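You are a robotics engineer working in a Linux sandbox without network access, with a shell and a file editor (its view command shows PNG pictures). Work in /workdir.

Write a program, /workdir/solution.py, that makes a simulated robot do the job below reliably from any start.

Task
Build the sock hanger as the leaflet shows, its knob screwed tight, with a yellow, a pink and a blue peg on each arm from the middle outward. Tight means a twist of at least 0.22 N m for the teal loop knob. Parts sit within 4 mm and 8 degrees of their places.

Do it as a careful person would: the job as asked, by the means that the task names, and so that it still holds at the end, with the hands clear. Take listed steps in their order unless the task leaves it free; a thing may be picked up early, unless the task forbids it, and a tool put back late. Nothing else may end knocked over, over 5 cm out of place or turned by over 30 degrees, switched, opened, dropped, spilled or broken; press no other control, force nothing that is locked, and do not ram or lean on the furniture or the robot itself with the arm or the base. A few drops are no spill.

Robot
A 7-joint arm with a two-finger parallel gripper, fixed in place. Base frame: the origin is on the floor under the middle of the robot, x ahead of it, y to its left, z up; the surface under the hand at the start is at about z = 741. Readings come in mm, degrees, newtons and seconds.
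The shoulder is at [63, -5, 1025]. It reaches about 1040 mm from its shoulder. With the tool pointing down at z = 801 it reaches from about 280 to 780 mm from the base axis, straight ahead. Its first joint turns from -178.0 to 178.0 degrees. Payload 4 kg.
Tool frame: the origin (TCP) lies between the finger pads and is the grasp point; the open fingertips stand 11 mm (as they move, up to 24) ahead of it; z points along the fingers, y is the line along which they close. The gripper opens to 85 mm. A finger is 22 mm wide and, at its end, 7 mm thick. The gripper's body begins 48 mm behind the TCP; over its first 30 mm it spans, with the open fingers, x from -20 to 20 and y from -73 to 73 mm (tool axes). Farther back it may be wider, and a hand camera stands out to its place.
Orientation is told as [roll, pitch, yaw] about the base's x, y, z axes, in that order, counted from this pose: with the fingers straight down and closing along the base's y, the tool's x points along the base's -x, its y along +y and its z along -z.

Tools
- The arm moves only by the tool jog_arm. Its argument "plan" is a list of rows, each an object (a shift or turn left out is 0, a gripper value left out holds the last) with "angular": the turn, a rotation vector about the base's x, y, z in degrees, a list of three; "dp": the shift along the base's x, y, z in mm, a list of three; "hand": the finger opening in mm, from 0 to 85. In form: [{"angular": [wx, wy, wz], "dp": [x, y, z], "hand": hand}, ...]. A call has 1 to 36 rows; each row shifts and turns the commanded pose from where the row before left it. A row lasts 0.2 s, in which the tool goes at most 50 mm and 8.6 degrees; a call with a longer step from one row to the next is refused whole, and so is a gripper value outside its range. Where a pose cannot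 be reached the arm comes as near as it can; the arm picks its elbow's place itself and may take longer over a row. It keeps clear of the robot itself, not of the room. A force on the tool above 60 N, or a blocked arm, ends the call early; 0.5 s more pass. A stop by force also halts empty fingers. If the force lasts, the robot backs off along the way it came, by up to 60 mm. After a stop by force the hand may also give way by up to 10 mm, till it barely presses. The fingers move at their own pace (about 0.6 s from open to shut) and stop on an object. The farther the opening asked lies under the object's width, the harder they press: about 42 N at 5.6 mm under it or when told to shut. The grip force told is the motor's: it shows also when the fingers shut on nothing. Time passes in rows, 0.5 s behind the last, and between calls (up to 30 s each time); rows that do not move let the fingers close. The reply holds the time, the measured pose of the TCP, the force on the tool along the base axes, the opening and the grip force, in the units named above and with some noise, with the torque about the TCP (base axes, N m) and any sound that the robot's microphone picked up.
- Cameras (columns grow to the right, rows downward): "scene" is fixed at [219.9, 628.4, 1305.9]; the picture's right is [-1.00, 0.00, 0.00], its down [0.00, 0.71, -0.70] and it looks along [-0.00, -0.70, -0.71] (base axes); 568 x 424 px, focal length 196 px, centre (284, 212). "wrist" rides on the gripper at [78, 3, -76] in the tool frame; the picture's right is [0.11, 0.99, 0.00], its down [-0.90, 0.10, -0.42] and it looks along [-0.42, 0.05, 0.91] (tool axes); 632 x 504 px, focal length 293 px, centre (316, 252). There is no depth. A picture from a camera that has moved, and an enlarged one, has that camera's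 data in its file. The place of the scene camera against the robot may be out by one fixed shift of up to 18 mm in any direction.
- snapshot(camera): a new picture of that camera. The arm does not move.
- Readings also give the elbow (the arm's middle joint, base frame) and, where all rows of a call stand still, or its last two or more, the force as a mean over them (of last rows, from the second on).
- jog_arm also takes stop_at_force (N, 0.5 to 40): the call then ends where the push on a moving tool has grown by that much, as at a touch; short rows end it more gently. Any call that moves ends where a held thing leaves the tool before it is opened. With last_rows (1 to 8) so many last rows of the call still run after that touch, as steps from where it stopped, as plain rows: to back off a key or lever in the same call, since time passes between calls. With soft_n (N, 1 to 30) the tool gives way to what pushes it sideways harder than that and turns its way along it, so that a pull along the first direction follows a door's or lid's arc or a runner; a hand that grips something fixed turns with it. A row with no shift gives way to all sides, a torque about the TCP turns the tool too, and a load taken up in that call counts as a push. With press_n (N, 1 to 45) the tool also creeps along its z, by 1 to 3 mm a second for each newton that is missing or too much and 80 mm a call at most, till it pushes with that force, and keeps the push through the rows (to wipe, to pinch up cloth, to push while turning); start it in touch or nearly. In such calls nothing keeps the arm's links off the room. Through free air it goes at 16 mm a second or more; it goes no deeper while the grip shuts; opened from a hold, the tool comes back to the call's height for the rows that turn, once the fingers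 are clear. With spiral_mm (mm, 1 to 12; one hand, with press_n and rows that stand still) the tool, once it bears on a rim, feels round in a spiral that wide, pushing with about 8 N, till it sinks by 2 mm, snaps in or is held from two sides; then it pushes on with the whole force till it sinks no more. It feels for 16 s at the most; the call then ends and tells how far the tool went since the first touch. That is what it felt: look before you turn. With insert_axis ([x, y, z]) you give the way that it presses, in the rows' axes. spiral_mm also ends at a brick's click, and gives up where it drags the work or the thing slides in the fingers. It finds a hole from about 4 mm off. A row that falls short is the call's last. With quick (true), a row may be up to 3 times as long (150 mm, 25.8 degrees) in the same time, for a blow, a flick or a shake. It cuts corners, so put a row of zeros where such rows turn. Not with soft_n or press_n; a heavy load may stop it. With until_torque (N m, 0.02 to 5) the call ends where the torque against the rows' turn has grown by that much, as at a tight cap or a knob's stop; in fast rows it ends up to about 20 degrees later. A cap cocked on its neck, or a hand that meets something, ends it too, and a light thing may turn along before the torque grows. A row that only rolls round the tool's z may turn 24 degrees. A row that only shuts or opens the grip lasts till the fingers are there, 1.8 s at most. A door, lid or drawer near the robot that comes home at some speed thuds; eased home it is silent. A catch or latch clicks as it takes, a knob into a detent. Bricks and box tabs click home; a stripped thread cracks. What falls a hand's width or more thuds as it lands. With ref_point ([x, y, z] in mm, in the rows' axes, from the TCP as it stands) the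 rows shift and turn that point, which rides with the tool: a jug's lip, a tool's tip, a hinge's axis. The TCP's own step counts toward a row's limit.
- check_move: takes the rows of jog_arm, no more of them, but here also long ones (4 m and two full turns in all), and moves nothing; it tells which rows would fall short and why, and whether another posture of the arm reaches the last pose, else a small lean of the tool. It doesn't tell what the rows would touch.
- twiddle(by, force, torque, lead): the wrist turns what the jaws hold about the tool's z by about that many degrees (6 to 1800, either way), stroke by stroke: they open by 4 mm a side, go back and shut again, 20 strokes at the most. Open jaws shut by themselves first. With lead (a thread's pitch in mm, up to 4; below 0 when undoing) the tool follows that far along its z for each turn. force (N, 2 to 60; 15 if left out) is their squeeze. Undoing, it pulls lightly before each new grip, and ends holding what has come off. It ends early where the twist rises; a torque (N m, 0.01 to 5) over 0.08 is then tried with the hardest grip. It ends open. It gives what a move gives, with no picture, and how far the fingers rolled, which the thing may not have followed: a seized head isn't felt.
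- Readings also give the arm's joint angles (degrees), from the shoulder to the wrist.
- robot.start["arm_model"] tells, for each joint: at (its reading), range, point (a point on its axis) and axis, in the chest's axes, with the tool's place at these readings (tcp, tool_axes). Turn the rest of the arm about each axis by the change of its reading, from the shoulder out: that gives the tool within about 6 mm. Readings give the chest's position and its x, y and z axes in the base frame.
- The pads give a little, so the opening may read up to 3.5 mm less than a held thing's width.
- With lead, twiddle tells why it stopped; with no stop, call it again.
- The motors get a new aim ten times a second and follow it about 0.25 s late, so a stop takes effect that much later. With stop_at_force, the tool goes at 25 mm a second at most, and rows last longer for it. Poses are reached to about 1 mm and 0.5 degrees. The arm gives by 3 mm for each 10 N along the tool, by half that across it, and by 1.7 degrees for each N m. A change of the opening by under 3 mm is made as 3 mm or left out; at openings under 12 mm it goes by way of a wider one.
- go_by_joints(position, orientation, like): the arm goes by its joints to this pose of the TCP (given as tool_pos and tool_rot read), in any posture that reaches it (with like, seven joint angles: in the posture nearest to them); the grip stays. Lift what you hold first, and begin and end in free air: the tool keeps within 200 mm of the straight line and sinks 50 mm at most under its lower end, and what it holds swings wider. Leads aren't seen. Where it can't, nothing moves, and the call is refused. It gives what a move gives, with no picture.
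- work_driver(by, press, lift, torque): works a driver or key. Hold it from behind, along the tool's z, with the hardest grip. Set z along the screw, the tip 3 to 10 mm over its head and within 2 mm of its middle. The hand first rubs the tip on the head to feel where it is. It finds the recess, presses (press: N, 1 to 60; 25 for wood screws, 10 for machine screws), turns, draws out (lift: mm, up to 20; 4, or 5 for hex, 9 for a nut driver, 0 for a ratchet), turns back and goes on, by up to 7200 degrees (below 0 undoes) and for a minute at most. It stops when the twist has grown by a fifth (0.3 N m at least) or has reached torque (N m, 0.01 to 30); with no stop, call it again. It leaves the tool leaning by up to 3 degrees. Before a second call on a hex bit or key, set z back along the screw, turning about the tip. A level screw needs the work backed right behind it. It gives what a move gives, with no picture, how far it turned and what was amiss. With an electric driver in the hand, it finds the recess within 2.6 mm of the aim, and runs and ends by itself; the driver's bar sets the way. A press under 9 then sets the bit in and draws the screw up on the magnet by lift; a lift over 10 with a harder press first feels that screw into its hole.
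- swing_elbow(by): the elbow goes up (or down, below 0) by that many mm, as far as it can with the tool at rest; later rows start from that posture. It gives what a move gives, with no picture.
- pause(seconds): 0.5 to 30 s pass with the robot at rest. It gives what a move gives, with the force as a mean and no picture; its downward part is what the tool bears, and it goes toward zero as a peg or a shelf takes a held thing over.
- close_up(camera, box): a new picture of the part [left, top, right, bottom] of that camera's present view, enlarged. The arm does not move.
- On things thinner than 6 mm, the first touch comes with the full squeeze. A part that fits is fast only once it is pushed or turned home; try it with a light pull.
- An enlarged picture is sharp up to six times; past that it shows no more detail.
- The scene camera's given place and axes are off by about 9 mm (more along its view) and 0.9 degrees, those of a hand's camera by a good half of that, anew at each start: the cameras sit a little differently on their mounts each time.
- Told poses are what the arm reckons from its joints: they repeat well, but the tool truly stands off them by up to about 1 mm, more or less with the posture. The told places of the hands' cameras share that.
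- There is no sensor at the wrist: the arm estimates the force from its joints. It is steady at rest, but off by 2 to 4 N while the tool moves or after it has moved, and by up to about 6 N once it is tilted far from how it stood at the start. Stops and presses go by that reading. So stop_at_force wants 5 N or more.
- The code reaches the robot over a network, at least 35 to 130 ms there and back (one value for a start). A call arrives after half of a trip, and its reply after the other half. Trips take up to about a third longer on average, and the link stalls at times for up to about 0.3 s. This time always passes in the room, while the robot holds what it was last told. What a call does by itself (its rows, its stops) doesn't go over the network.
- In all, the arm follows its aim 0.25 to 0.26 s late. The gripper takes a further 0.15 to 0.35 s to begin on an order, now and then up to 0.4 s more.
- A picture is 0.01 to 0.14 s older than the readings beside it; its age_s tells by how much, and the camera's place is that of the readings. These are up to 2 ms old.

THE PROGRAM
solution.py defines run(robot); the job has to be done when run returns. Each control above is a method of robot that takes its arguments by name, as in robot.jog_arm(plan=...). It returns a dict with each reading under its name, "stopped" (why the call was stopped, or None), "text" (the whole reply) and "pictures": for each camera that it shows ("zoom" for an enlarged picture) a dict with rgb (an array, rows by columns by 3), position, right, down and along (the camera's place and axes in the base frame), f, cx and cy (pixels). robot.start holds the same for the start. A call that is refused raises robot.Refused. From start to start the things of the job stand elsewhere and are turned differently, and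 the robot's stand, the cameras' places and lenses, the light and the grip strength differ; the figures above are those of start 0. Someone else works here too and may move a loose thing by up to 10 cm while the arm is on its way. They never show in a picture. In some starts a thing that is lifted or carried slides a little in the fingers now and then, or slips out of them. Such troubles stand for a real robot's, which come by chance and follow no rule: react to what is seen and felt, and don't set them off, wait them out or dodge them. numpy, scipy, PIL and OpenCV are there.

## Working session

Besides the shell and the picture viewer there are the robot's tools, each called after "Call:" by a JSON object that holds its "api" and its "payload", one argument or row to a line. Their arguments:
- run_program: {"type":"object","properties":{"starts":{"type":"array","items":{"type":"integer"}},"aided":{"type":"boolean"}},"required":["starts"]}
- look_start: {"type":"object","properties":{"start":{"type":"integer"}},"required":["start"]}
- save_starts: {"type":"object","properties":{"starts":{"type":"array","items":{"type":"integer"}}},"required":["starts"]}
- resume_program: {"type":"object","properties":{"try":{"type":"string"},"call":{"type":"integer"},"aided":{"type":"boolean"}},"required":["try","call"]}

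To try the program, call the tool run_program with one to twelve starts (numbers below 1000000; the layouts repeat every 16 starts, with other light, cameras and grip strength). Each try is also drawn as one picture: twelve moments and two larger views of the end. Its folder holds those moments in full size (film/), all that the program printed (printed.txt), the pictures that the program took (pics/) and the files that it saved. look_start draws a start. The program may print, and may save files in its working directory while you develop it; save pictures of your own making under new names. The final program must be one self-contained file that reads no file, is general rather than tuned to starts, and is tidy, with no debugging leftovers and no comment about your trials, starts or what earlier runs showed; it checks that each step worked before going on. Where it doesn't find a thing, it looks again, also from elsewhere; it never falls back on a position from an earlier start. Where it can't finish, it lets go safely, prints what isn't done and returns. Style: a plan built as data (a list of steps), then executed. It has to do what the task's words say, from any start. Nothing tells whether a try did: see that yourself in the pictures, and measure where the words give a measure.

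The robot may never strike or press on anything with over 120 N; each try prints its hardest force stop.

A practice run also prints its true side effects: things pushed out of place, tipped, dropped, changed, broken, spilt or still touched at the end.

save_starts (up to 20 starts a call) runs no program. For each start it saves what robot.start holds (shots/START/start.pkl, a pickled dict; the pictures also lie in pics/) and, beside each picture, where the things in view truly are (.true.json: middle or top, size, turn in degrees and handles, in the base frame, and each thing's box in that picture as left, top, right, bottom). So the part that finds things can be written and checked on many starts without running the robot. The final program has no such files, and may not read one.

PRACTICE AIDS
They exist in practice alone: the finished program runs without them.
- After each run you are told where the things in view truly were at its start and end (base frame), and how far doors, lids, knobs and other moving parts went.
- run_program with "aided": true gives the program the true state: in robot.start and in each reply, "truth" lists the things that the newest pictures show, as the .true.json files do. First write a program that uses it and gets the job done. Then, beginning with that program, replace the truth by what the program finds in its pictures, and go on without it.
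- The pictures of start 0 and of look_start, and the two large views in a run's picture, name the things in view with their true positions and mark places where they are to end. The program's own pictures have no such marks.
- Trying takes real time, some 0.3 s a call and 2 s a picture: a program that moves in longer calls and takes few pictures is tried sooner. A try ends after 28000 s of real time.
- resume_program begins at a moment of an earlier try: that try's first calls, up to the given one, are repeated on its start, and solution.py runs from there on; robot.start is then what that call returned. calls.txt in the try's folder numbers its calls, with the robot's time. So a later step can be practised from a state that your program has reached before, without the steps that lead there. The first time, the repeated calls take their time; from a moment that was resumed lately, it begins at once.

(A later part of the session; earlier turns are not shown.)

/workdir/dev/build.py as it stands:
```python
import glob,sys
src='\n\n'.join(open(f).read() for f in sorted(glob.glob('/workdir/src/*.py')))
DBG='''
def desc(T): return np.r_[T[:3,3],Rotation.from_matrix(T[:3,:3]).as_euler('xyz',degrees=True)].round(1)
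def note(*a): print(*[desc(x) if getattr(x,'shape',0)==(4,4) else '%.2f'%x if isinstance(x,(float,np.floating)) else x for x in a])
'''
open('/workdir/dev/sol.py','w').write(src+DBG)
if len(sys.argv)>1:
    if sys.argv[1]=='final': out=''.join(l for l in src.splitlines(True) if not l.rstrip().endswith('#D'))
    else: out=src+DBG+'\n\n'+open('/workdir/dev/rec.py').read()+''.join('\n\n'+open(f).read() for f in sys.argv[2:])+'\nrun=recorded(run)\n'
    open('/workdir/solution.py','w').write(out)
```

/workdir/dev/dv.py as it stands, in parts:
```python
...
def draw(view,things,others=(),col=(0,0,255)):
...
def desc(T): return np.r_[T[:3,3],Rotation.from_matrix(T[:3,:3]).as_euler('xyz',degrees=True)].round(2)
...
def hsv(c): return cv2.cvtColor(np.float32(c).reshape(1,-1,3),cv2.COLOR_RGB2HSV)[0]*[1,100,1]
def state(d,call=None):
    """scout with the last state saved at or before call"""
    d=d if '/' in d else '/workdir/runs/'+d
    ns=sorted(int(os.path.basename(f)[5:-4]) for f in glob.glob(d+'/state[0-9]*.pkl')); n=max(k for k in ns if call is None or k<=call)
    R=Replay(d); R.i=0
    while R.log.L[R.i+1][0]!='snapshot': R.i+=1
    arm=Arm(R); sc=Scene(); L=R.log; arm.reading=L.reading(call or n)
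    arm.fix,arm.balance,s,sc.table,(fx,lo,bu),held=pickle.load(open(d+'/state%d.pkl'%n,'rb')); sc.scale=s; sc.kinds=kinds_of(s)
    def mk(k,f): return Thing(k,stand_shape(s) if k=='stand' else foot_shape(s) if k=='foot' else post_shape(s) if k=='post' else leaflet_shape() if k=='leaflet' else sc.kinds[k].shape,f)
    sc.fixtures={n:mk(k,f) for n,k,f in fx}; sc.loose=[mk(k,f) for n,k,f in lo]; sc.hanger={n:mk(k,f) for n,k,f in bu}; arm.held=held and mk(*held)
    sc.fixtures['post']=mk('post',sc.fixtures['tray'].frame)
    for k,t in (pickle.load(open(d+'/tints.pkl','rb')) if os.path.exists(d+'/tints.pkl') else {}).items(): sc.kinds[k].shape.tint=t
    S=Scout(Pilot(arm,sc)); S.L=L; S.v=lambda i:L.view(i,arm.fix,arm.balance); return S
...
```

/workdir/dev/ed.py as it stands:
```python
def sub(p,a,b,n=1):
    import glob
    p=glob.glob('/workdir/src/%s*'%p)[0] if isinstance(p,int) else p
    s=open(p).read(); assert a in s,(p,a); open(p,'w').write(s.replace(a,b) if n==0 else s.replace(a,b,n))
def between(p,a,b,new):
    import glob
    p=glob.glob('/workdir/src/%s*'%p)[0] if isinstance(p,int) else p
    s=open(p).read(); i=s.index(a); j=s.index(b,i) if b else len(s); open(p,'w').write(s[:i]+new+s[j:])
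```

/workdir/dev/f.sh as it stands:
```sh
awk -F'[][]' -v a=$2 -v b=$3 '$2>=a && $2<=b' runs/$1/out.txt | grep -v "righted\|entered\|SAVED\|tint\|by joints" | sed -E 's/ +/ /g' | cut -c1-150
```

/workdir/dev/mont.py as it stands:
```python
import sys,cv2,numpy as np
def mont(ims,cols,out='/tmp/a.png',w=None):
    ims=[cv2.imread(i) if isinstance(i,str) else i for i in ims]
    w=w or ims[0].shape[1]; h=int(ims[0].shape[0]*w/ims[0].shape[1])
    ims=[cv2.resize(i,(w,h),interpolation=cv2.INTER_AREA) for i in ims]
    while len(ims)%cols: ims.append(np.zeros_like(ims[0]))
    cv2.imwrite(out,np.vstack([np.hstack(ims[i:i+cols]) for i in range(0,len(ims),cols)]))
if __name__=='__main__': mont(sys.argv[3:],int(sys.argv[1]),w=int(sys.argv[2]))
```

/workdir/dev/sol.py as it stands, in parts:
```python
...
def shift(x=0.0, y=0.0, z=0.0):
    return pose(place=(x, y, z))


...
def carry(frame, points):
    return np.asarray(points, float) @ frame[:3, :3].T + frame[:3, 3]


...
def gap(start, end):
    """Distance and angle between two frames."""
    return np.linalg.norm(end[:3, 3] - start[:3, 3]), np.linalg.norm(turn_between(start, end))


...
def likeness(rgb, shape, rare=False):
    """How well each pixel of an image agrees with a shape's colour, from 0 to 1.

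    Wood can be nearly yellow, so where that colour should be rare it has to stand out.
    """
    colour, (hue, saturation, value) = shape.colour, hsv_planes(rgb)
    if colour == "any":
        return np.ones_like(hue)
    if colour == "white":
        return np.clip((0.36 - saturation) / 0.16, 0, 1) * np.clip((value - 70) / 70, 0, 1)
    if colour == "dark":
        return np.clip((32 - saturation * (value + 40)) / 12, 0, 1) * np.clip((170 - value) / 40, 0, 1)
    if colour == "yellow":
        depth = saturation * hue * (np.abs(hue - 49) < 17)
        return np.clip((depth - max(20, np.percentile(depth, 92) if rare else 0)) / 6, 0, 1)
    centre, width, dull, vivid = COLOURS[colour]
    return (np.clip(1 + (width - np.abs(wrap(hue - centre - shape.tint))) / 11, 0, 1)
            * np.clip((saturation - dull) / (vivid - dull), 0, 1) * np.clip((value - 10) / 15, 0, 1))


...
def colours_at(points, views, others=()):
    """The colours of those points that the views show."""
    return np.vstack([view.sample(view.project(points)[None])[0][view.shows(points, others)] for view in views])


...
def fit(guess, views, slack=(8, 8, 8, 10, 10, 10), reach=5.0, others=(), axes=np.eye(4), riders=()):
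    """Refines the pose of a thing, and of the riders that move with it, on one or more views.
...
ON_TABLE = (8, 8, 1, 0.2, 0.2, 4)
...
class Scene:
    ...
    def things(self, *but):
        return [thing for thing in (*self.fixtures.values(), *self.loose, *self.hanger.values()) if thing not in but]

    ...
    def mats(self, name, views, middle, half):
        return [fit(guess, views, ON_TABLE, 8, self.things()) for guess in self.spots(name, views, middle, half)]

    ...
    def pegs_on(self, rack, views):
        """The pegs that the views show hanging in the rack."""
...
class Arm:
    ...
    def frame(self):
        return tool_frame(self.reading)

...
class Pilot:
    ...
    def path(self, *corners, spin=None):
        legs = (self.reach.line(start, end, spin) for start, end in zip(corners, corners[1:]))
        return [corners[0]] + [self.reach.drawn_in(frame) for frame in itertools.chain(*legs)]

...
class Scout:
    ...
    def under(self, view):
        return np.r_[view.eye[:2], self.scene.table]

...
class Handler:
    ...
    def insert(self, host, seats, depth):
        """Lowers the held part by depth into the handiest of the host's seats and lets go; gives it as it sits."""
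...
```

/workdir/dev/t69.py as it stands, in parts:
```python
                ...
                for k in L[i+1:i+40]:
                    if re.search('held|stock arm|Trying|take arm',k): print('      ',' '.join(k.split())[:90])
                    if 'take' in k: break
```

View /tmp/m.png

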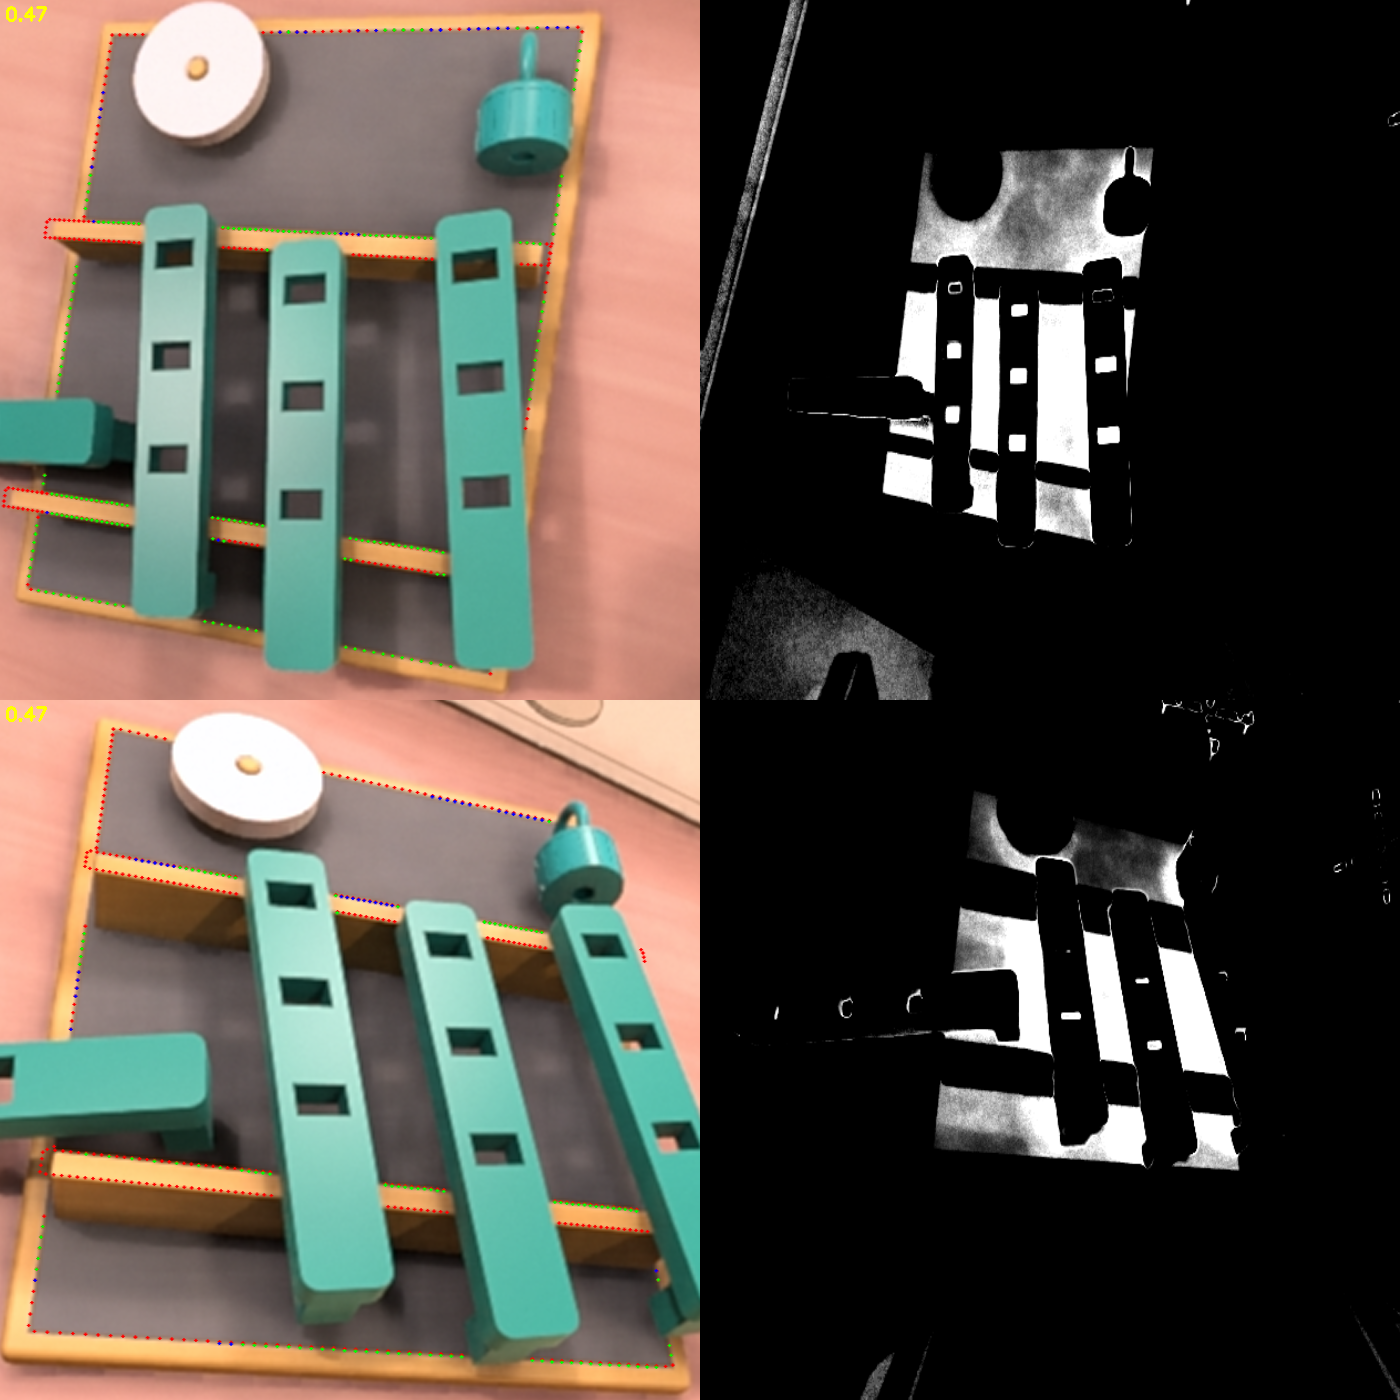

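```bash
cd /workdir; ls -d runs/0{24,26,28,29,30}_* | wc -l; cat > dev/t74.py <<'E'
from dv import *
seen=set()
for d in sorted(glob.glob('/workdir/runs/02[4689]_*')+glob.glob('/workdir/runs/030_*'))[::-1]:
    n=d.split('start')[1]
    if n in seen: continue
    seen.add(n)
    ns=sorted(int(os.path.basename(f)[5:-4]) for f in glob.glob(d+'/state[0-9]*.pkl'))
    try: S=state(d,ns[0])
    except Exception as e: print(d,e); continue
    sc=S.scene; tray=sc.fixtures['tray']
    c=[int(l[1:l.index(']')]) for l in open(d+'/out.txt') if 'stock arm' in l][0]
    ps=[p for p in S.L.pics if p<=c][-2:]
    vs=[S.v(p) for p in ps]
    pts=carry(tray.frame,np.array([[x,y,0.] for x in (70,90,105) for y in (-20,0,20)]))
    h=hsv(colours_at(pts,vs,sc.things(tray)))
    w=hsv(colours_at(carry(tray.frame,np.array([[x,y,-10.] for x in (-50,0,50) for y in (-150,150)])),vs,sc.things(tray)))
    ch=lambda h:h[:,1]/100*(h[:,2]+40)
    if len(h) and len(w): print(n,S.arm.balance,'mat v %.0f ch %.0f'%(np.percentile(h[:,2],80),np.percentile(ch(h),80)),'wood v %.0f ch %.0f'%(np.median(w[:,2]),np.percentile(ch(w),30)))
E
python3 dev/t74.py
```

```text
60
86 [0.89 1.05 1.09] mat v 102 ch 17 wood v 173 ch 99
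85 [0.88 1.01 1.14] mat v 120 ch 13 wood v 220 ch 112
84 [0.9  0.97 1.16] mat v 109 ch 9 wood v 189 ch 81
83 [0.85 1.03 1.18] mat v 112 ch 16 wood v 198 ch 82
82 [0.98 0.95 1.08] mat v 109 ch 9 wood v 174 ch 86
81 [0.9  1.01 1.11] mat v 94 ch 18 wood v 182 ch 72
80 [0.93 0.97 1.12] mat v 90 ch 13 wood v 184 ch 71
79 [0.93 0.97 1.12] mat v 167 ch 29 wood v 229 ch 67
77 [0.97 0.97 1.06] mat v 100 ch 11 wood v 234 ch 125
76 [0.93 0.99 1.09] mat v 111 ch 20 wood v 201 ch 113
75 [1.   1.   1.01] mat v 158 ch 26 wood v 246 ch 100
74 [0.97 0.98 1.05] mat v 114 ch 5 wood v 224 ch 90
78 [0.92 0.97 1.13] mat v 126 ch 7 wood v 233 ch 78
73 [0.97 0.96 1.07] mat v 101 ch 18 wood v 194 ch 82
72 [1.   0.97 1.03] mat v 143 ch 11 wood v 255 ch 81
71 [0.86 1.03 1.15] mat v 105 ch 18 wood v 151 ch 95
70 [0.94 0.95 1.13] mat v 86 ch 19 wood v 143 ch 52
69 [0.88 0.99 1.18] mat v 92 ch 9 wood v 133 ch 95
68 [0.92 0.99 1.12] mat v 97 ch 16 wood v 149 ch 66
67 [0.92 0.99 1.11] mat v 112 ch 11 wood v 213 ch 63
66 [0.95 0.96 1.11] mat v 123 ch 10 wood v 199 ch 80
65 [0.97 0.97 1.06] mat v 119 ch 10 wood v 211 ch 136
58 [0.98 0.97 1.05] mat v 127 ch 8 wood v 183 ch 65
56 [0.92 0.96 1.14] mat v 116 ch 6 wood v 231 ch 90
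64 [0.94 0.99 1.08] mat v 110 ch 12 wood v 168 ch 96
63 [0.96 0.97 1.07] mat v 107 ch 7 wood v 229 ch 114
62 [0.96 0.99 1.05] mat v 133 ch 11 wood v 230 ch 117
61 [0.9  0.95 1.2 ] mat v 99 ch 12 wood v 209 ch 89
60 [0.99 0.92 1.1 ] mat v 113 ch 19 wood v 190 ch 72
59 [0.9  0.97 1.16] mat v 102 ch 20 wood v 170 ch 111
57 [0.93 0.97 1.12] mat v 98 ch 14 wood v 168 ch 47
52 [0.96 0.95 1.1 ] mat v 117 ch 12 wood v 164 ch 72
46 [0.91 0.97 1.14] mat v 101 ch 18 wood v 153 ch 40
55 [0.94 0.95 1.14] mat v 98 ch 14 wood v 174 ch 92
54 [0.89 1.   1.14] mat v 80 ch 17 wood v 146 ch 76
53 [0.95 1.   1.06] mat v 128 ch 7 wood v 221 ch 106
51 [0.92 1.   1.09] mat v 120 ch 8 wood v 199 ch 95
50 [0.88 1.02 1.14] mat v 98 ch 14 wood v 175 ch 51
49 [0.99 0.99 1.02] mat v 121 ch 13 wood v 247 ch 152
48 [0.86 1.02 1.16] mat v 95 ch 16 wood v 172 ch 109
47 [0.94 1.01 1.06] mat v 110 ch 7 wood v 175 ch 47
45 [0.96 0.98 1.07] mat v 114 ch 7 wood v 244 ch 80
44 [0.89 1.   1.14] mat v 90 ch 7 wood v 138 ch 71
43 [1.   0.98 1.01] mat v 108 ch 11 wood v 187 ch 55
42 [0.96 0.98 1.06] mat v 107 ch 11 wood v 162 ch 43
41 [0.96 0.96 1.08] mat v 109 ch 15 wood v 207 ch 133
40 [0.92 0.99 1.11] mat v 95 ch 15 wood v 200 ch 64
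39 [0.85 1.06 1.15] mat v 96 ch 12 wood v 168 ch 71
38 [0.84 1.01 1.22] mat v 88 ch 16 wood v 158 ch 105
37 [0.95 0.98 1.08] mat v 139 ch 16 wood v 219 ch 72
36 [0.96 0.96 1.08] mat v 136 ch 8 wood v 213 ch 75
35 [0.94 0.97 1.11] mat v 107 ch 3 wood v 181 ch 125
34 [0.87 1.03 1.13] mat v 99 ch 17 wood v 166 ch 67
33 [0.9  0.98 1.15] mat v 114 ch 17 wood v 169 ch 55
32 [0.92 0.99 1.12] mat v 105 ch 8 wood v 164 ch 46
```

```bash
cd /workdir; python3 - <<'E'
import sys; sys.path.insert(0,'dev')
from ed import *
sub(20,"np.clip((32 - saturation * (value + 40)) / 12, 0, 1) * np.clip((170 - value) / 40, 0, 1)","np.clip((42 - saturation * (value + 40)) / 16, 0, 1) * np.clip((205 - value) / 45, 0, 1)")
E
cat > dev/t75.py <<'E'
from dv import *
seen=set(); k=int(sys.argv[1]); i=0
for d in sorted(glob.glob('/workdir/runs/02[4689]_*')+glob.glob('/workdir/runs/030_*'))[::-1]:
    n=d.split('start')[1]
    if n in seen: continue
    seen.add(n); i+=1
    if i%2!=k: continue
    ns=sorted(int(os.path.basename(f)[5:-4]) for f in glob.glob(d+'/state[0-9]*.pkl'))
    S=state(d,ns[0]); sc=S.scene; tray=sc.fixtures.pop('tray'); sc.fixtures.pop('post'); rack0=sc.fixtures.pop('rack')
    at=lambda w:[int(l[1:l.index(']')]) for l in open(d+'/out.txt') if w in l][0]
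    vs=[S.v(p) for p in [p for p in S.L.pics if p<=at('righted')][-2:]]
    T=sc.mats('tray',vs,tray.middle,260)
    good=[t.quality for t in T if max(gap(t.frame,tray.frame))<4]; bad=[t.quality for t in T if max(gap(t.frame,tray.frame))>=4]
    sc.loose=[]
    ov=[S.v(p) for p in S.L.pics[:4]]
    lk=lambda racks,views:max(racks,key=lambda r:8*r.quality+len(sc.pegs_on(r,views)))
    racks=[r for v in ov for r in sc.mats('rack',[v],S.under(v),420)]
    r=lk(racks,ov); e1=np.linalg.norm(r.middle-rack0.middle)
    vs=[S.v(p) for p in [p for p in S.L.pics if p<=at('] rack')][-2:]]
    r2=lk([fit(r.at(r.frame@shift(x)),vs,ON_TABLE,8) for x in range(-96,97,8)],vs)
    print(n,'tray good %.2f bad %.2f'%(max(good+[0]),max(bad+[0])),'rack %.0f q %.2f -> %.1f q %.2f pegs %d'%(e1,r.quality,np.linalg.norm(r2.middle-rack0.middle),r2.quality,len(sc.pegs_on(r2,vs))),flush=True)
E
(python3 dev/t75.py 0 >/tmp/a.txt 2>&1 & sleep 3; python3 dev/t75.py 1 > /tmp/b.txt 2>&1; wait); cat /tmp/a.txt /tmp/b.txt | sort -n
```

```text
32 tray good 0.80 bad 0.54 rack 82 q 0.57 -> 0.0 q 0.52 pegs 12
33 tray good 0.83 bad 0.57 rack 1037 q 0.40 -> 941.0 q 0.00 pegs 0
34 tray good 0.86 bad 0.60 rack 1 q 0.77 -> 0.0 q 0.52 pegs 12
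35 tray good 0.84 bad 0.59 rack 80 q 0.48 -> 0.1 q 0.51 pegs 12
36 tray good 0.71 bad 0.48 rack 16 q 0.15 -> 0.0 q 0.47 pegs 12
37 tray good 0.72 bad 0.47 rack 384 q 0.55 -> 313.3 q 0.65 pegs 0
38 tray good 0.79 bad 0.57 rack 73 q 0.26 -> 0.0 q 0.58 pegs 12
39 tray good 0.84 bad 0.52 rack 1 q 0.73 -> 0.0 q 0.49 pegs 12
40 tray good 0.81 bad 0.63 rack 0 q 0.76 -> 0.0 q 0.46 pegs 12
41 tray good 0.71 bad 0.49 rack 1 q 0.53 -> 0.0 q 0.49 pegs 12
42 tray good 0.81 bad 0.58 rack 79 q 0.38 -> 0.0 q 0.47 pegs 12
43 tray good 0.75 bad 0.49 rack 16 q 0.15 -> 0.0 q 0.53 pegs 12
44 tray good 0.82 bad 0.37 rack 154 q 0.30 -> 80.3 q 0.44 pegs 8
45 tray good 0.72 bad 0.55 rack 8 q 0.21 -> 0.0 q 0.45 pegs 12
46 tray good 0.79 bad 0.44 rack 1 q 0.78 -> 0.0 q 0.53 pegs 12
47 tray good 0.69 bad 0.53 rack 66 q 0.22 -> 0.0 q 0.47 pegs 10
48 tray good 0.87 bad 0.60 rack 66 q 0.26 -> 0.0 q 0.60 pegs 12
49 tray good 0.74 bad 0.45 rack 1028 q 0.50 -> 932.1 q 0.00 pegs 0
50 tray good 0.83 bad 0.43 rack 1 q 0.79 -> 0.0 q 0.53 pegs 12
51 tray good 0.65 bad 0.47 rack 10 q 0.17 -> 0.0 q 0.54 pegs 12
52 tray good 0.73 bad 0.51 rack 75 q 0.27 -> 0.0 q 0.43 pegs 12
53 tray good 0.70 bad 0.48 rack 442 q 0.50 -> 379.0 q 0.00 pegs 0
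54 tray good 0.83 bad 0.58 rack 70 q 0.25 -> 0.0 q 0.51 pegs 12
55 tray good 0.83 bad 0.56 rack 1 q 0.73 -> 0.0 q 0.47 pegs 12
56 tray good 0.77 bad 0.38 rack 1 q 0.76 -> 0.0 q 0.50 pegs 12
57 tray good 0.78 bad 0.50 rack 11 q 0.20 -> 0.0 q 0.49 pegs 12
58 tray good 0.81 bad 0.57 rack 1 q 0.52 -> 0.0 q 0.60 pegs 12
59 tray good 0.76 bad 0.48 rack 81 q 0.17 -> 0.0 q 0.48 pegs 12
60 tray good 0.85 bad 0.38 rack 942 q 0.49 -> 845.8 q 0.00 pegs 0
61 tray good 0.80 bad 0.53 rack 80 q 0.40 -> 0.0 q 0.48 pegs 12
62 tray good 0.75 bad 0.45 rack 0 q 0.75 -> 0.0 q 0.50 pegs 12
63 tray good 0.85 bad 0.60 rack 67 q 0.29 -> 0.0 q 0.51 pegs 12
64 tray good 0.83 bad 0.48 rack 0 q 0.57 -> 0.0 q 0.52 pegs 12
65 tray good 0.78 bad 0.51 rack 113 q 0.11 -> 123.2 q 0.17 pegs 6
66 tray good 0.73 bad 0.33 rack 2 q 0.80 -> 0.0 q 0.51 pegs 12
67 tray good 0.82 bad 0.53 rack 10 q 0.23 -> 0.0 q 0.52 pegs 12
68 tray good 0.78 bad 0.54 rack 71 q 0.19 -> 0.0 q 0.54 pegs 12
69 tray good 0.83 bad 0.55 rack 161 q 0.34 -> 80.6 q 0.43 pegs 8
70 tray good 0.77 bad 0.51 rack 18 q 0.20 -> 0.0 q 0.52 pegs 12
71 tray good 0.76 bad 0.50 rack 2 q 0.76 -> 0.0 q 0.48 pegs 12
72 tray good 0.81 bad 0.50 rack 1 q 0.73 -> 0.0 q 0.46 pegs 12
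73 tray good 0.87 bad 0.58 rack 1 q 0.64 -> 0.0 q 0.51 pegs 12
74 tray good 0.72 bad 0.56 rack 1 q 0.52 -> 0.0 q 0.52 pegs 12
75 tray good 0.71 bad 0.44 rack 85 q 0.33 -> 0.0 q 0.39 pegs 12
76 tray good 0.82 bad 0.49 rack 341 q 0.48 -> 329.9 q 0.41 pegs 0
77 tray good 0.79 bad 0.47 rack 8 q 0.20 -> 0.0 q 0.47 pegs 12
78 tray good 0.71 bad 0.58 rack 1 q 0.74 -> 0.0 q 0.52 pegs 12
79 tray good 0.81 bad 0.58 rack 341 q 0.65 -> 342.1 q 0.21 pegs 0
80 tray good 0.79 bad 0.50 rack 81 q 0.50 -> 0.0 q 0.59 pegs 12
81 tray good 0.87 bad 0.70 rack 69 q 0.16 -> 0.0 q 0.53 pegs 12
82 tray good 0.79 bad 0.63 rack 1 q 0.74 -> 0.0 q 0.49 pegs 12
83 tray good 0.76 bad 0.53 rack 11 q 0.17 -> 0.0 q 0.46 pegs 12
84 tray good 0.81 bad 0.52 rack 72 q 0.20 -> 0.0 q 0.53 pegs 12
85 tray good 0.72 bad 0.50 rack 32 q 0.17 -> 29.7 q 0.11 pegs 7
86 tray good 0.81 bad 0.51 rack 70 q 0.22 -> 0.0 q 0.49 pegs 12
```

```bash
cd /workdir; cat > dev/t76.py <<'E'
from dv import *
ims=[]
for n in (33,37,49,76,79,85):
    d=sorted(glob.glob('/workdir/runs/0*_start%d'%n))[-1]
    ns=sorted(int(os.path.basename(f)[5:-4]) for f in glob.glob(d+'/state[0-9]*.pkl'))
    S=state(d,ns[0]); sc=S.scene; tray=sc.fixtures.pop('tray'); sc.fixtures.pop('post'); rack0=sc.fixtures.pop('rack'); sc.loose=[]
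    ov=[S.v(p) for p in S.L.pics[:4]]
    racks=[r for v in ov for r in sc.mats('rack',[v],S.under(v),420)]
    print(n,desc(rack0.frame),len(sc.pegs_on(rack0,ov)),[l for l in open(d+'/out.txt') if '] rack' in l or 'again' in l][:3])
    racks.sort(key=lambda r:-8*r.quality-len(sc.pegs_on(r,ov)))
    for r in racks[:3]: print('   ',desc(r.frame),round(r.quality,2),len(sc.pegs_on(r,ov)))
    ims+=[draw(v,[rack0]) for v in ov[2:]]
mont(ims,4,'/tmp/m.png',450)
E
python3 dev/t76.py
```

```text
33 [ 583.11 -171.16  756.13    0.03    0.12  -11.19] 12 ['[28] rack [ 583.1 -171.2  756.1    0.     0.1  -11.2] 0.49 12\n']
    [489.62 861.23 756.51   0.     0.02  90.39] 0.4 4
    [489.62 861.23 756.51  -0.    -0.02 -89.61] 0.4 4
    [254.05 864.05 756.65  -0.01  -0.    87.28] 0.48 3
37 [ 595.56 -114.14  757.08    0.21   -0.12   -5.41] 12 ['[35] rack [ 595.6 -114.1  757.1    0.2   -0.1   -5.4] 0.49 12\n', '[171] Trying again to lay the cover on the arms, as the cover does not lie as expected.\n']
    [ 216.57  -52.66  757.81   -0.01   -0.01 -179.86] 0.55 3
    [216.67 -56.46 757.84   0.01   0.01  -0.  ] 0.55 2
    [612.37 -88.34 757.71   0.01   0.     7.43] 0.2 4
49 [ 583.25 -172.75  757.3    -0.07    0.03  -11.37] 12 ['[30] rack [ 583.3 -172.7  757.3   -0.1    0.   -11.4] 0.37 12\n']
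    [668.51 851.78 757.22  -0.    -0.    86.56] 0.5 0
    [668.64 851.72 757.22   0.     0.   -93.46] 0.49 0
    [286.8  188.49 757.32  -0.01  -0.    -0.35] 0.49 0
76 [ 602.84 -139.69  753.88    0.01   -0.02   -6.87] 12 ['[43] rack [ 602.8 -139.7  753.9    0.    -0.    -6.9] 0.43 12\n', '[65] Trying again to clear the ground under the hanger, as the knob does not lie as expected.\n', '[542] Trying again to hang a pink peg in each middle slot, as the pink peg slipped out of the fingers.\n']
    [335.79  72.46 754.61  -0.    -0.01  85.03] 0.48 0
    [335.79  72.46 754.61   0.     0.01 -94.97] 0.48 0
    [680.93 786.48 754.56  -0.01   0.01  91.95] 0.47 0
79 [640.87 -24.64 748.47  -0.05   0.13  -9.7 ] 12 ['[39] rack [640.7 -24.5 748.5  -0.1   0.2  -9.7] 0.54 10\n', '[45] rack [640.9 -24.6 748.5  -0.    0.1  -9.7] 0.49 11\n', '[164] Trying again to set the four arms into the hub, as the arm 2 is not in its place.\n']
    [314.51  74.94 748.7   -0.01  -0.01  93.46] 0.65 0
    [314.51  74.94 748.7    0.01   0.01 -86.54] 0.65 0
    [577.8  -13.48 748.67  -0.01   0.    -9.67] 0.26 3
85 [ 593.94 -112.51  759.1    -0.03    0.05   -5.31] 12 ['[37] rack [ 593.9 -112.5  759.1   -0.     0.    -5.3] 0.47 12\n']
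    [ 608.41  -83.9   759.75    0.     -0.   -174.39] 0.17 6
    [608.45 -84.14 759.77  -0.     0.     5.6 ] 0.16 6
    [319.52 -59.63 759.85   0.    -0.02 178.43] 0.53 3
```

View /tmp/m.png

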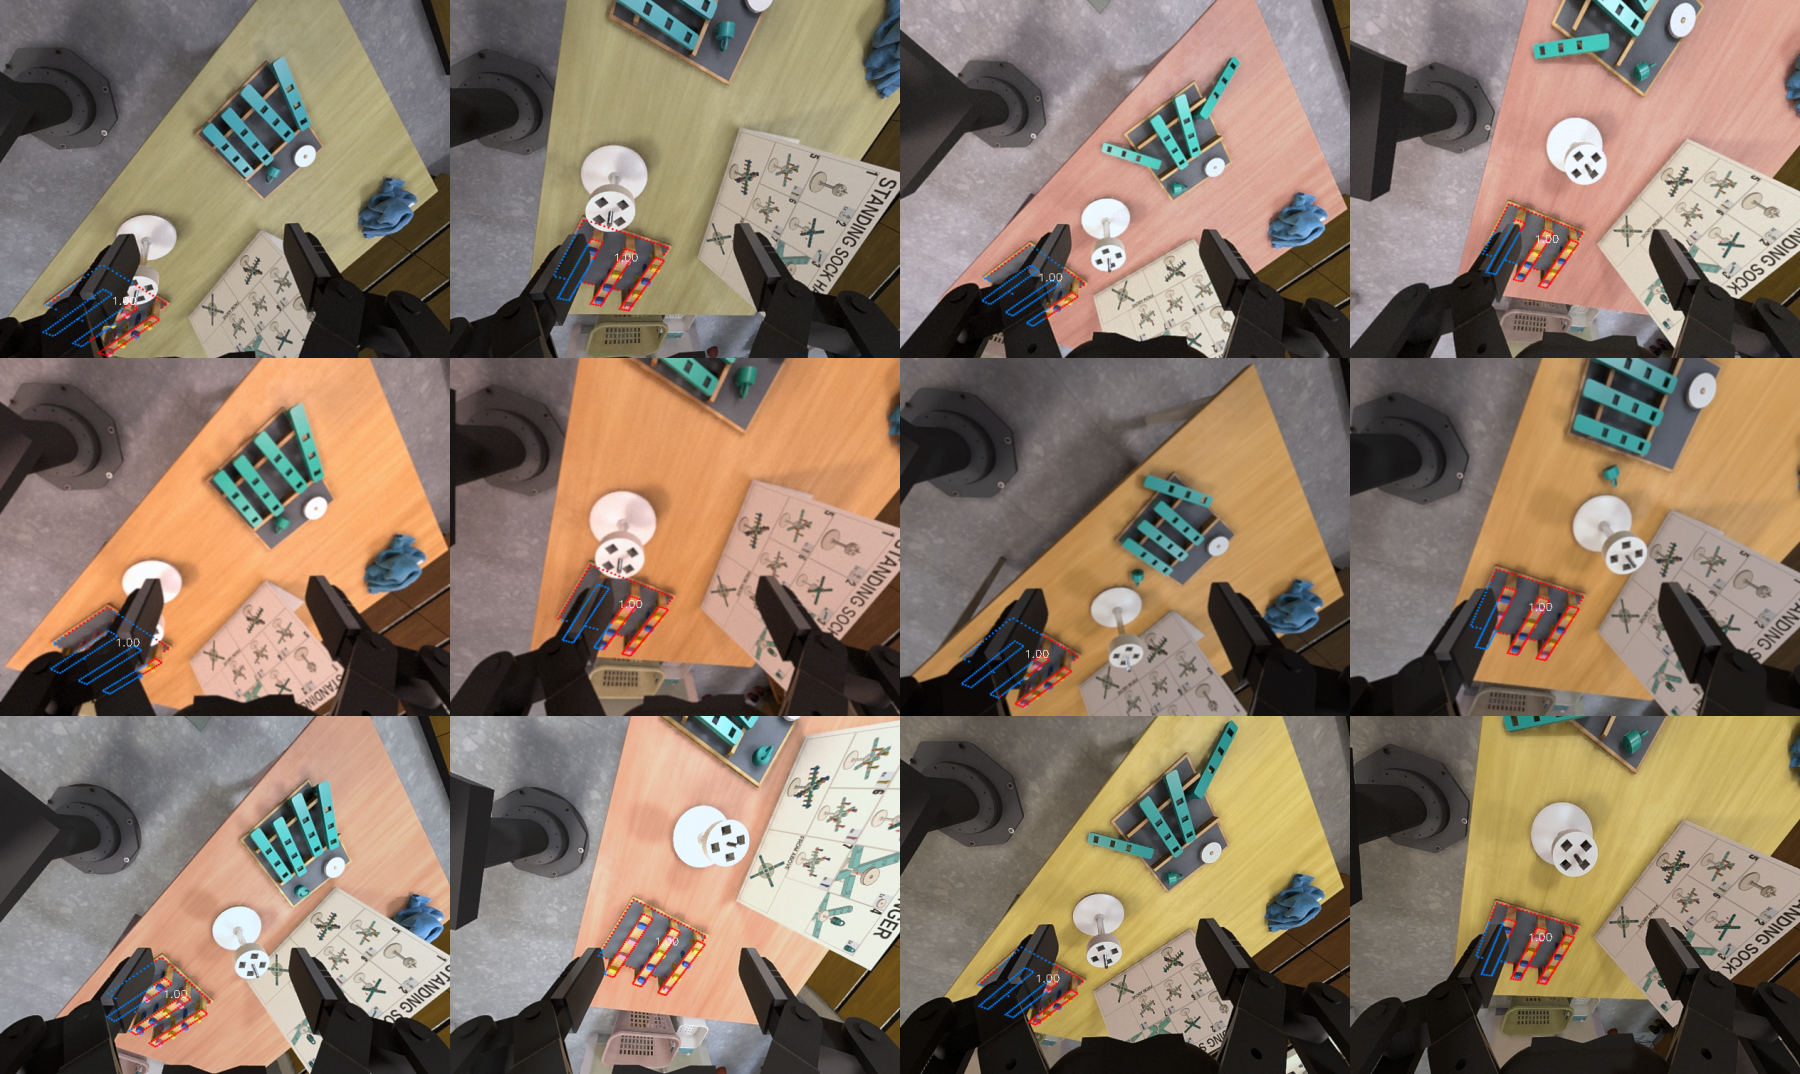

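```bash
cd /workdir; grep -n "def peg_shape" -A16 src/10_shapes.py; grep -n "class Shape" -A45 src/10_shapes.py; grep -n "hooks(\|\.mats(\|\"rack\"" src/*.py; cat src/70_handler.py
```

```text
196:def peg_shape(scale, colour):
197-    head = []
198-    for a in np.radians((0, 30, 60, 85)):
199-        inset, rise = HEAD_ROUNDING * (1 - np.cos(a)), HEAD_ROUNDING * (1 - np.sin(a))
200-        head += [rectangle(HEAD_THICKNESS - 2 * inset, HEAD_WIDTH - 2 * inset, z, 0, HEAD_ROUNDING - inset)
201-                 for z in (rise, HEAD_HEIGHT - rise)]
202-    root, neck, waist, jaw, tip = (rectangle(SHANK_THICKNESS, width, -depth) for width, depth in (
203-        (SHANK_WIDTH, -1), (SHANK_WIDTH, NECK_LENGTH), (WAIST_WIDTH, WAIST_DEPTH), (JAW_WIDTH, JAW_DEPTH),
204-        (TIP_WIDTH, SHANK_LENGTH)))
205-    return Shape(colour, [hull_of(scale, *head), hull_of(scale, root, neck, waist - UP / 2),
206-                          hull_of(scale, waist + UP / 2, jaw, tip)], distinct=True)
207-
208-
209-def mat_shape(scale, bars, width, height):
210-    """A dark mat on its board, with wooden bars across it."""
211-    def block(length, breadth, x, low, high):
212-        return hull_of(scale, rectangle(length, breadth, low, x), rectangle(length, breadth, high, x))
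50:class Shape:
51-    """Solids whose outline is fitted, rims of its faces, and solids that only take up room.
52-
53-    If distinct, each solid's outline also counts where another of them lies behind it.
54-    The tint is how far its hue has been seen to lie off the usual one of its colour.
55-    """
56-    colour: str
57-    solids: list
58-    rims: list = field(default_factory=list)
59-    extras: list = field(default_factory=list)
60-    distinct: bool = False
61-    tint: float = 0.0
62-
63-    @property
64-    def bulk(self):
65-        return self.solids + self.extras
66-
67-    @functools.cached_property
68-    def points(self):
69-        return np.vstack([solid.points for solid in self.solids])
70-
71-    @functools.cached_property
72-    def middle(self):
73-        return (self.points.min(0) + self.points.max(0)) / 2
74-
75-    @functools.cached_property
76-    def wire(self):
77-        """Points along all edges."""
78-        return thinned(np.vstack([solid.points for solid in self.bulk]
79-                                 + [np.linspace(a, b, int(np.linalg.norm(b - a) / 4) + 2)
80-                                    for solid in self.bulk for a, b in solid.creases()]), 4)
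81-
82-    @functools.cached_property
83-    def core(self):
84-        """Points well inside."""
85-        return thinned(np.vstack([0.25 * solid.middle + 0.75 * np.linspace(a, b, 9)
86-                                  for solid in self.solids for a, b in solid.creases()]), 4)
87-
88-    @functools.cached_property
89-    def bounds(self):
90-        return self.wire.min(0), self.wire.max(0)
91-
92-    @functools.cached_property
93-    def case(self):
94-        return box(*zip(*self.bounds))
95-
src/15_kinds.py:166:            "rack": Kind(rack_shape(scale), [(turn(), MAT_HEIGHT)], 4),
src/30_scene.py:170:    def hooks(self, rack):
src/30_scene.py:178:        for frame in self.hooks(rack):
src/60_scout.py:19:        wanted = {"leaflet": self.find_leaflet, "rack": self.find_rack, "tray": self.find_tray}
src/60_scout.py:83:        racks = [rack for view in self.overviews for rack in scene.mats("rack", [view], self.under(view), 420)]
src/60_scout.py:91:            note("rack", rack.frame, rack.quality, len(pegs))  #D
src/60_scout.py:114:        trays = scene.mats("tray", views, middle, 260)
src/60_scout.py:146:        tray, rack = (scene.fixtures[name].middle for name in ("tray", "rack"))
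src/60_scout.py:154:            scene.track(scene.fixtures["rack"], list(filter(scene.hangs, scene.loose)), views)
src/60_scout.py:162:            for peg in scene.pegs_on(scene.fixtures["rack"], views):
src/65_planner.py:127:        scene, rack = self.scene, self.scene.fixtures["rack"]
src/65_planner.py:128:        return self.resting_places(part) + [Goal(hook @ turn(z=spin), hook) for hook in scene.hooks(rack) for spin in (0, 180)
src/70_handler.py:54:            skew = wrap(2 * yaw_between(scene.fixtures["rack"].frame, part.frame) + 180) / 2
src/70_handler.py:88:        if host.kind == "rack":
src/70_handler.py:149:                moved = self.scout.check_hanger(glance=host.kind == "rack")
src/70_handler.py:204:        part, rack = move.part.at(move.goal.settled), scene.fixtures["rack"]
# ---------------------------------------------------------------- taking and putting

FIRM = 15.0


class Handler:
    """Picks parts up and puts them down."""

    def __init__(self, scout):
        self.scout, self.pilot, self.arm, self.scene = scout, scout.pilot, scout.arm, scout.scene
        self.planner = Planner(self.arm.reach, self.scene)
        self.move = None

    def reach_for(self, part, grip, slack, play=10):
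        """Brings the open fingers round a part, after a last look at it."""
        arm, scene = self.arm, self.scene
        near = arm.reach.drawn_in(part.frame @ grip.frame @ shift(z=-BACK))
        self.pilot.rise()
        arm.grip(grip.width + 2 * play)
        self.pilot.hover(near)
        if self.scout.check_hanger(glance=True):
            raise Trouble("the stand has been moved")
        self.pilot.travel(near)
        views = [arm.look(part.points, 20)]
        seen = scene.locate(part, views, slack, circle(5, 0, 6))
        note("  seen", inverse(part.frame) @ seen.frame, seen.quality)  #D
        if seen.quality < 0.5 or scene.righted(seen, views, part) is not seen:
            if part in scene.loose:
                scene.loose.remove(part)
            raise Trouble(f"the {part.kind} does not lie as expected")
        part.frame = seen.frame
        tool = part.frame @ grip.frame
        arm.slide(tool @ shift(z=-32))
        if not all(arm.creep(tool @ shift(z=-left)) for left in (18, 4, 0)) and gap(arm.frame, tool)[0] > 3:
            self.back_off()
            raise Trouble(f"the fingers met something on their way to the {part.kind}")

    def take(self, move):
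        """Grips the part and lifts it; a peg is first turned square, so that it does not bind in the rack."""
        arm, scene, part, grip = self.arm, self.scene, move.part, move.grip
        note("take", part.kind, part.frame, "grip", grip.frame, grip.width, grip.cost, self.planner.play(part, grip))  #D
        self.reach_for(part, grip, HANGING if scene.hangs(part) else RESTING, self.planner.play(part, grip))
        arm.grip(0)
        note("  shut", arm.opening, inverse(part.frame @ grip.frame) @ arm.frame, arm.force)  #D
        scene.loose.remove(part)
        if not grip.closed.width - 4 < arm.opening < grip.width + 4:
            grip.cost += 2
            self.let_go(max(arm.opening, grip.width))
            raise Trouble(f"the fingers did not get the {part.kind}")
        self.move = Move(part, grip.closed, move.goal)
        arm.held = part.at(inverse(grip.square.frame) if grip.square else inverse(arm.frame) @ part.frame)
        arm.held.frame[1, 3] = inverse(grip.closed.frame)[1, 3]
        if scene.hangs(part):
            skew = wrap(2 * yaw_between(scene.fixtures["rack"].frame, part.frame) + 180) / 2
            arm.slide(arm.frame @ arm.held.frame @ turn(z=-skew) @ inverse(arm.held.frame))
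        arm.slide(shift(z=self.planner.lift_of(part)) @ arm.frame, 10)

    def view_held(self, points=np.zeros((0, 3))):
        """Measures how the part sits in the fingers, in a picture that also shows the points."""
        def slipped(tilt=0, sag=0, roll=turn()):
            guess = held.at(shift(z=-sag) @ pads @ turn(y=tilt) @ inverse(pads) @ held.frame @ roll)
            return fit(guess, [view], (3, 0.7, 0.7, 1.5, 0.1 if blind else 6, 0.5), 3, self.scene.things(), view.tool)

        arm = self.arm
        view = arm.look(np.vstack([arm.load(arm.frame)[0].points, points]))
        held = view.blockers.pop()
        blind = held.kind in PEGS and end_on(inverse(arm.held.frame))
        pads = view.tool @ shift(z=fingertip(arm.opening) - 7)
        searches = [(0.85, 0.05, [0], [0], self.scene.kinds[held.kind].rolls),
                    (0.85, 0.1, [0], [2, 4, 6, 9]),
                    (0.75, 0.2, [0] if blind else [-7, 7, -15, 15], [0, 3, 7]),
                    (0.45, 0.2, range(-90, 91, 10))]
        seen = slipped()
        for enough, lead, *ways in searches:
            if seen.quality < enough:
                other = best(itertools.starmap(slipped, itertools.product(*ways)))
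                seen = other if other.quality > seen.quality + lead else seen
        note("  held", inverse(held.frame) @ seen.frame, seen.quality, arm.opening, "blind" * bool(blind))  #D
        arm.held = held.at(inverse(view.tool) @ (seen if seen.quality > 0.4 else held).frame, seen.quality)
        view.blockers += arm.load(view.tool)
        return view

    def line_up(self, host, seat):
        """Measures the held part and its host in one picture; false if that shows the host to be gone."""
        scene, view = self.scene, self.view_held(carry(host.frame @ seat, circle(40, 0)))
        if self.arm.held.quality <= 0.4:
            raise Trouble(f"the {self.arm.held.kind} sits askew in the fingers")
        if host.kind == "rack":
            return True
        seen = scene.fit_hanger(host.frame, [view]) if host is scene.stand else scene.refit(host, [view], MOUNTED)
        note("  host", inverse(host.frame) @ seen.frame, seen.quality)  #D
        if seen.quality > 0.6 and host is scene.stand:
            scene.move_hanger(seen.frame)
        elif seen.quality > 0.6:
            host.frame = seen.frame
        return seen.quality > 0.35 or view.shows(carry(host.frame @ seat, circle(20, 0))).mean() < 0.15

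    def aim(self, goals):
        """The easiest way on to one of the goals, with the part as it now sits in the fingers."""
        grip = Grip(inverse(self.arm.held.frame), self.move.grip.width, 0)
        move = self.planner.redirect(Move(self.move.part, grip), goals) or self.planner.redirect(self.move, goals)
        if not move:
            raise Trouble(f"the {self.arm.held.kind} cannot be set down with this grip")
        return move

    def enter(self, rim, radius):
        """Lowers the part by 6 mm from where it meets the rim, feeling round if it is held up."""
        arm = self.arm
        if not arm.creep(shift(z=1) @ rim):
            return False
        for step, sunk in ((4.5, 3.5), (2.5, 6)):
            arm.slide(shift(z=-step) @ arm.frame, 2)
            for share in (0.6, 1):
                if (arm.frame - rim)[2, 3] + sunk > 1.6:
                    note("  stir", sunk, (arm.frame - rim)[:3, 3], arm.force)  #D
                    arm.stir(share * radius)
            note("  entered", sunk, (arm.frame - rim)[:3, 3], arm.force)  #D
            if (arm.frame - rim)[2, 3] + sunk > 2.5:
                return False
        return True

    def insert(self, host, seats, depth):
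        """Lowers the held part by depth into the handiest of the host's seats and lets go; gives it as it sits."""
        def seat():
            planned = inverse(host.frame) @ move.goal.frame @ move.grip.frame @ arm.held.frame
            return min(seats, key=lambda seat: gap(seat, planned)[1])

        def tool(height):
            return shift(z=height) @ host.frame @ seat() @ inverse(arm.held.frame)

        def sunk():
            free = arm.force
            arm.creep(shift(z=(tool(drop) - arm.frame)[2, 3]) @ arm.frame, FIRM if snug else 7)
            if not snug:
                self.view_held()
            elif not arm.press(tool(-5)[2, 3], free):
                return False
            off = inverse(host.frame @ seat()) @ arm.frame @ arm.held.frame
            note("  down", drop, off, arm.force - free)  #D
            return np.hypot(*off[:2, 3]) < 4 and angle(off[:3, 2], UP) < 10 and off[2, 3] < max(drop + 3.5, depth - 12)

        arm, snug = self.arm, self.arm.held.kind in PEGS
        for radius, wary in ((2, True), (3, True), (4, False), (4, False)):
            moved = True
            while moved:
                move = self.aim([Goal(host.frame @ seat) for seat in seats])
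                drop = self.planner.drop(move)
                self.pilot.hover(tool(depth + 16))
                moved = self.scout.check_hanger(glance=host.kind == "rack")
            self.pilot.travel(tool(depth + 16))
            unstrained = arm.held
            if (all((self.line_up(host, seat()) or not wary) and arm.creep(tool(depth + height)) for height in (7, 3))
                    and self.enter(tool(depth), radius) and sunk()):
                part = move.part.at(host.frame @ seat())
                self.let_go(move.grip.width)
                return part
            arm.held = unstrained
            arm.slide(shift(z=(tool(depth + 16) - arm.frame)[2, 3]) @ arm.frame, 10)
            self.view_held()
        raise Trouble(f"the {arm.held.kind} does not go in")

    def push_home(self, part, home):
        """Presses a part that stands proud down with the shut fingers."""
        def blocked(push):
            return 0 if all(self.planner.free_way(frame @ push.frame, 0, part) for frame in (part.frame, home)) else np.inf

        arm = self.arm
        push = cheapest(self.planner.takings(part.at(home), self.scene.kinds[part.kind].pushes), blocked)
        if not push:
            raise Trouble(f"the hand has no room over the {part.kind}")
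        proud = (part.frame - home)[2, 3]
        tool = shift(z=proud) @ home @ push.frame
        note("push home", part.kind, proud)  #D
        self.pilot.rise()
        arm.grip(0)
        self.pilot.hover(shift(z=20) @ tool)
        if not self.scout.check_hanger():
            self.pilot.travel(shift(z=20) @ tool)
            free = arm.force
            arm.creep(shift(z=min(3 - proud, 0)) @ tool, FIRM)
            arm.press(tool[2, 3] - proud - 2.5, free)
            arm.slide(shift(z=20) @ tool, 15)
            part.frame = home

    def swivel(self, part, degrees):
        """Turns an arm within the play of its socket, by closing the fingers where its outer end should be."""
        def blocked(grip):
            return 0 if self.planner.free_way(part.frame @ grip.frame, grip.width + 30, part) else np.inf

        scale = self.scene.scale
        between_pegs = grips(shift(scale * (SLOT_FIRST + 1.5 * SLOT_PITCH)), scale * BAR_WIDTH, BOTH_WAYS)
        grip = cheapest(self.planner.takings(part, between_pegs), blocked)
        note("swivel", degrees, grip and grip.frame)  #D
        if grip:
            self.reach_for(part, grip, MOUNTED)
            self.arm.slide(part.frame @ turn(z=degrees) @ grip.frame, 3)
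            self.arm.grip(grip.width - 1)
            note("  swivelled", self.arm.opening - grip.width, self.arm.force)  #D
            self.let_go(grip.width + 10)

    def set_down(self, goals):
        """Leaves the held part at the handiest of the resting places."""
        arm, scene, move = self.arm, self.scene, self.aim(goals)
        part, rack = move.part.at(move.goal.settled), scene.fixtures["rack"]
        note("set down", move.goal.frame)  #D
        if scene.hangs(part):
            self.insert(rack, [inverse(rack.frame) @ move.goal.frame], scene.scale * SHANK_LENGTH)
        else:
            self.pilot.travel(shift(z=25) @ move.goal.frame @ move.grip.frame)
            self.view_held()
            arm.creep(shift(z=part.at(move.goal.frame).bottom - arm.load(arm.frame)[0].bottom + self.planner.drop(move)) @ arm.frame)
            self.let_go(move.grip.width)
        scene.loose.append(part)

    def unload(self):
        """Lays down what the fingers still hold."""
        if self.arm.held:
            self.set_down(self.planner.stops(self.move.part))

    def carry_hanger(self, handle, site):
        """Lifts the hanger a little by one of its parts and sets it down at the site."""
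        arm, scene, grip = self.arm, self.scene, self.planner.carrying(handle, site)
        if not grip:
            raise Trouble("the hanger cannot be carried")
        note("carry hanger", inverse(scene.stand.frame) @ site)  #D
        self.reach_for(handle, grip, STANDING)
        arm.grip(0)
        start = arm.frame
        if abs(arm.opening - grip.width) < 4:
            lifted = shift(z=15) @ start
            if not arm.slide(lifted, 3) and not arm.slide(site @ inverse(scene.stand.frame) @ lifted, 8):
                scene.move_hanger(site)
            arm.creep(shift(z=(start - arm.frame)[2, 3] - 2) @ arm.frame)
        self.let_go(grip.width)

    def back_off(self):
        self.arm.slide(self.arm.reach.drawn_in(self.arm.frame @ shift(z=-BACK)), 15)

    def let_go(self, width):
        self.arm.held = None
        self.arm.grip(width + 10)
        self.back_off()
```

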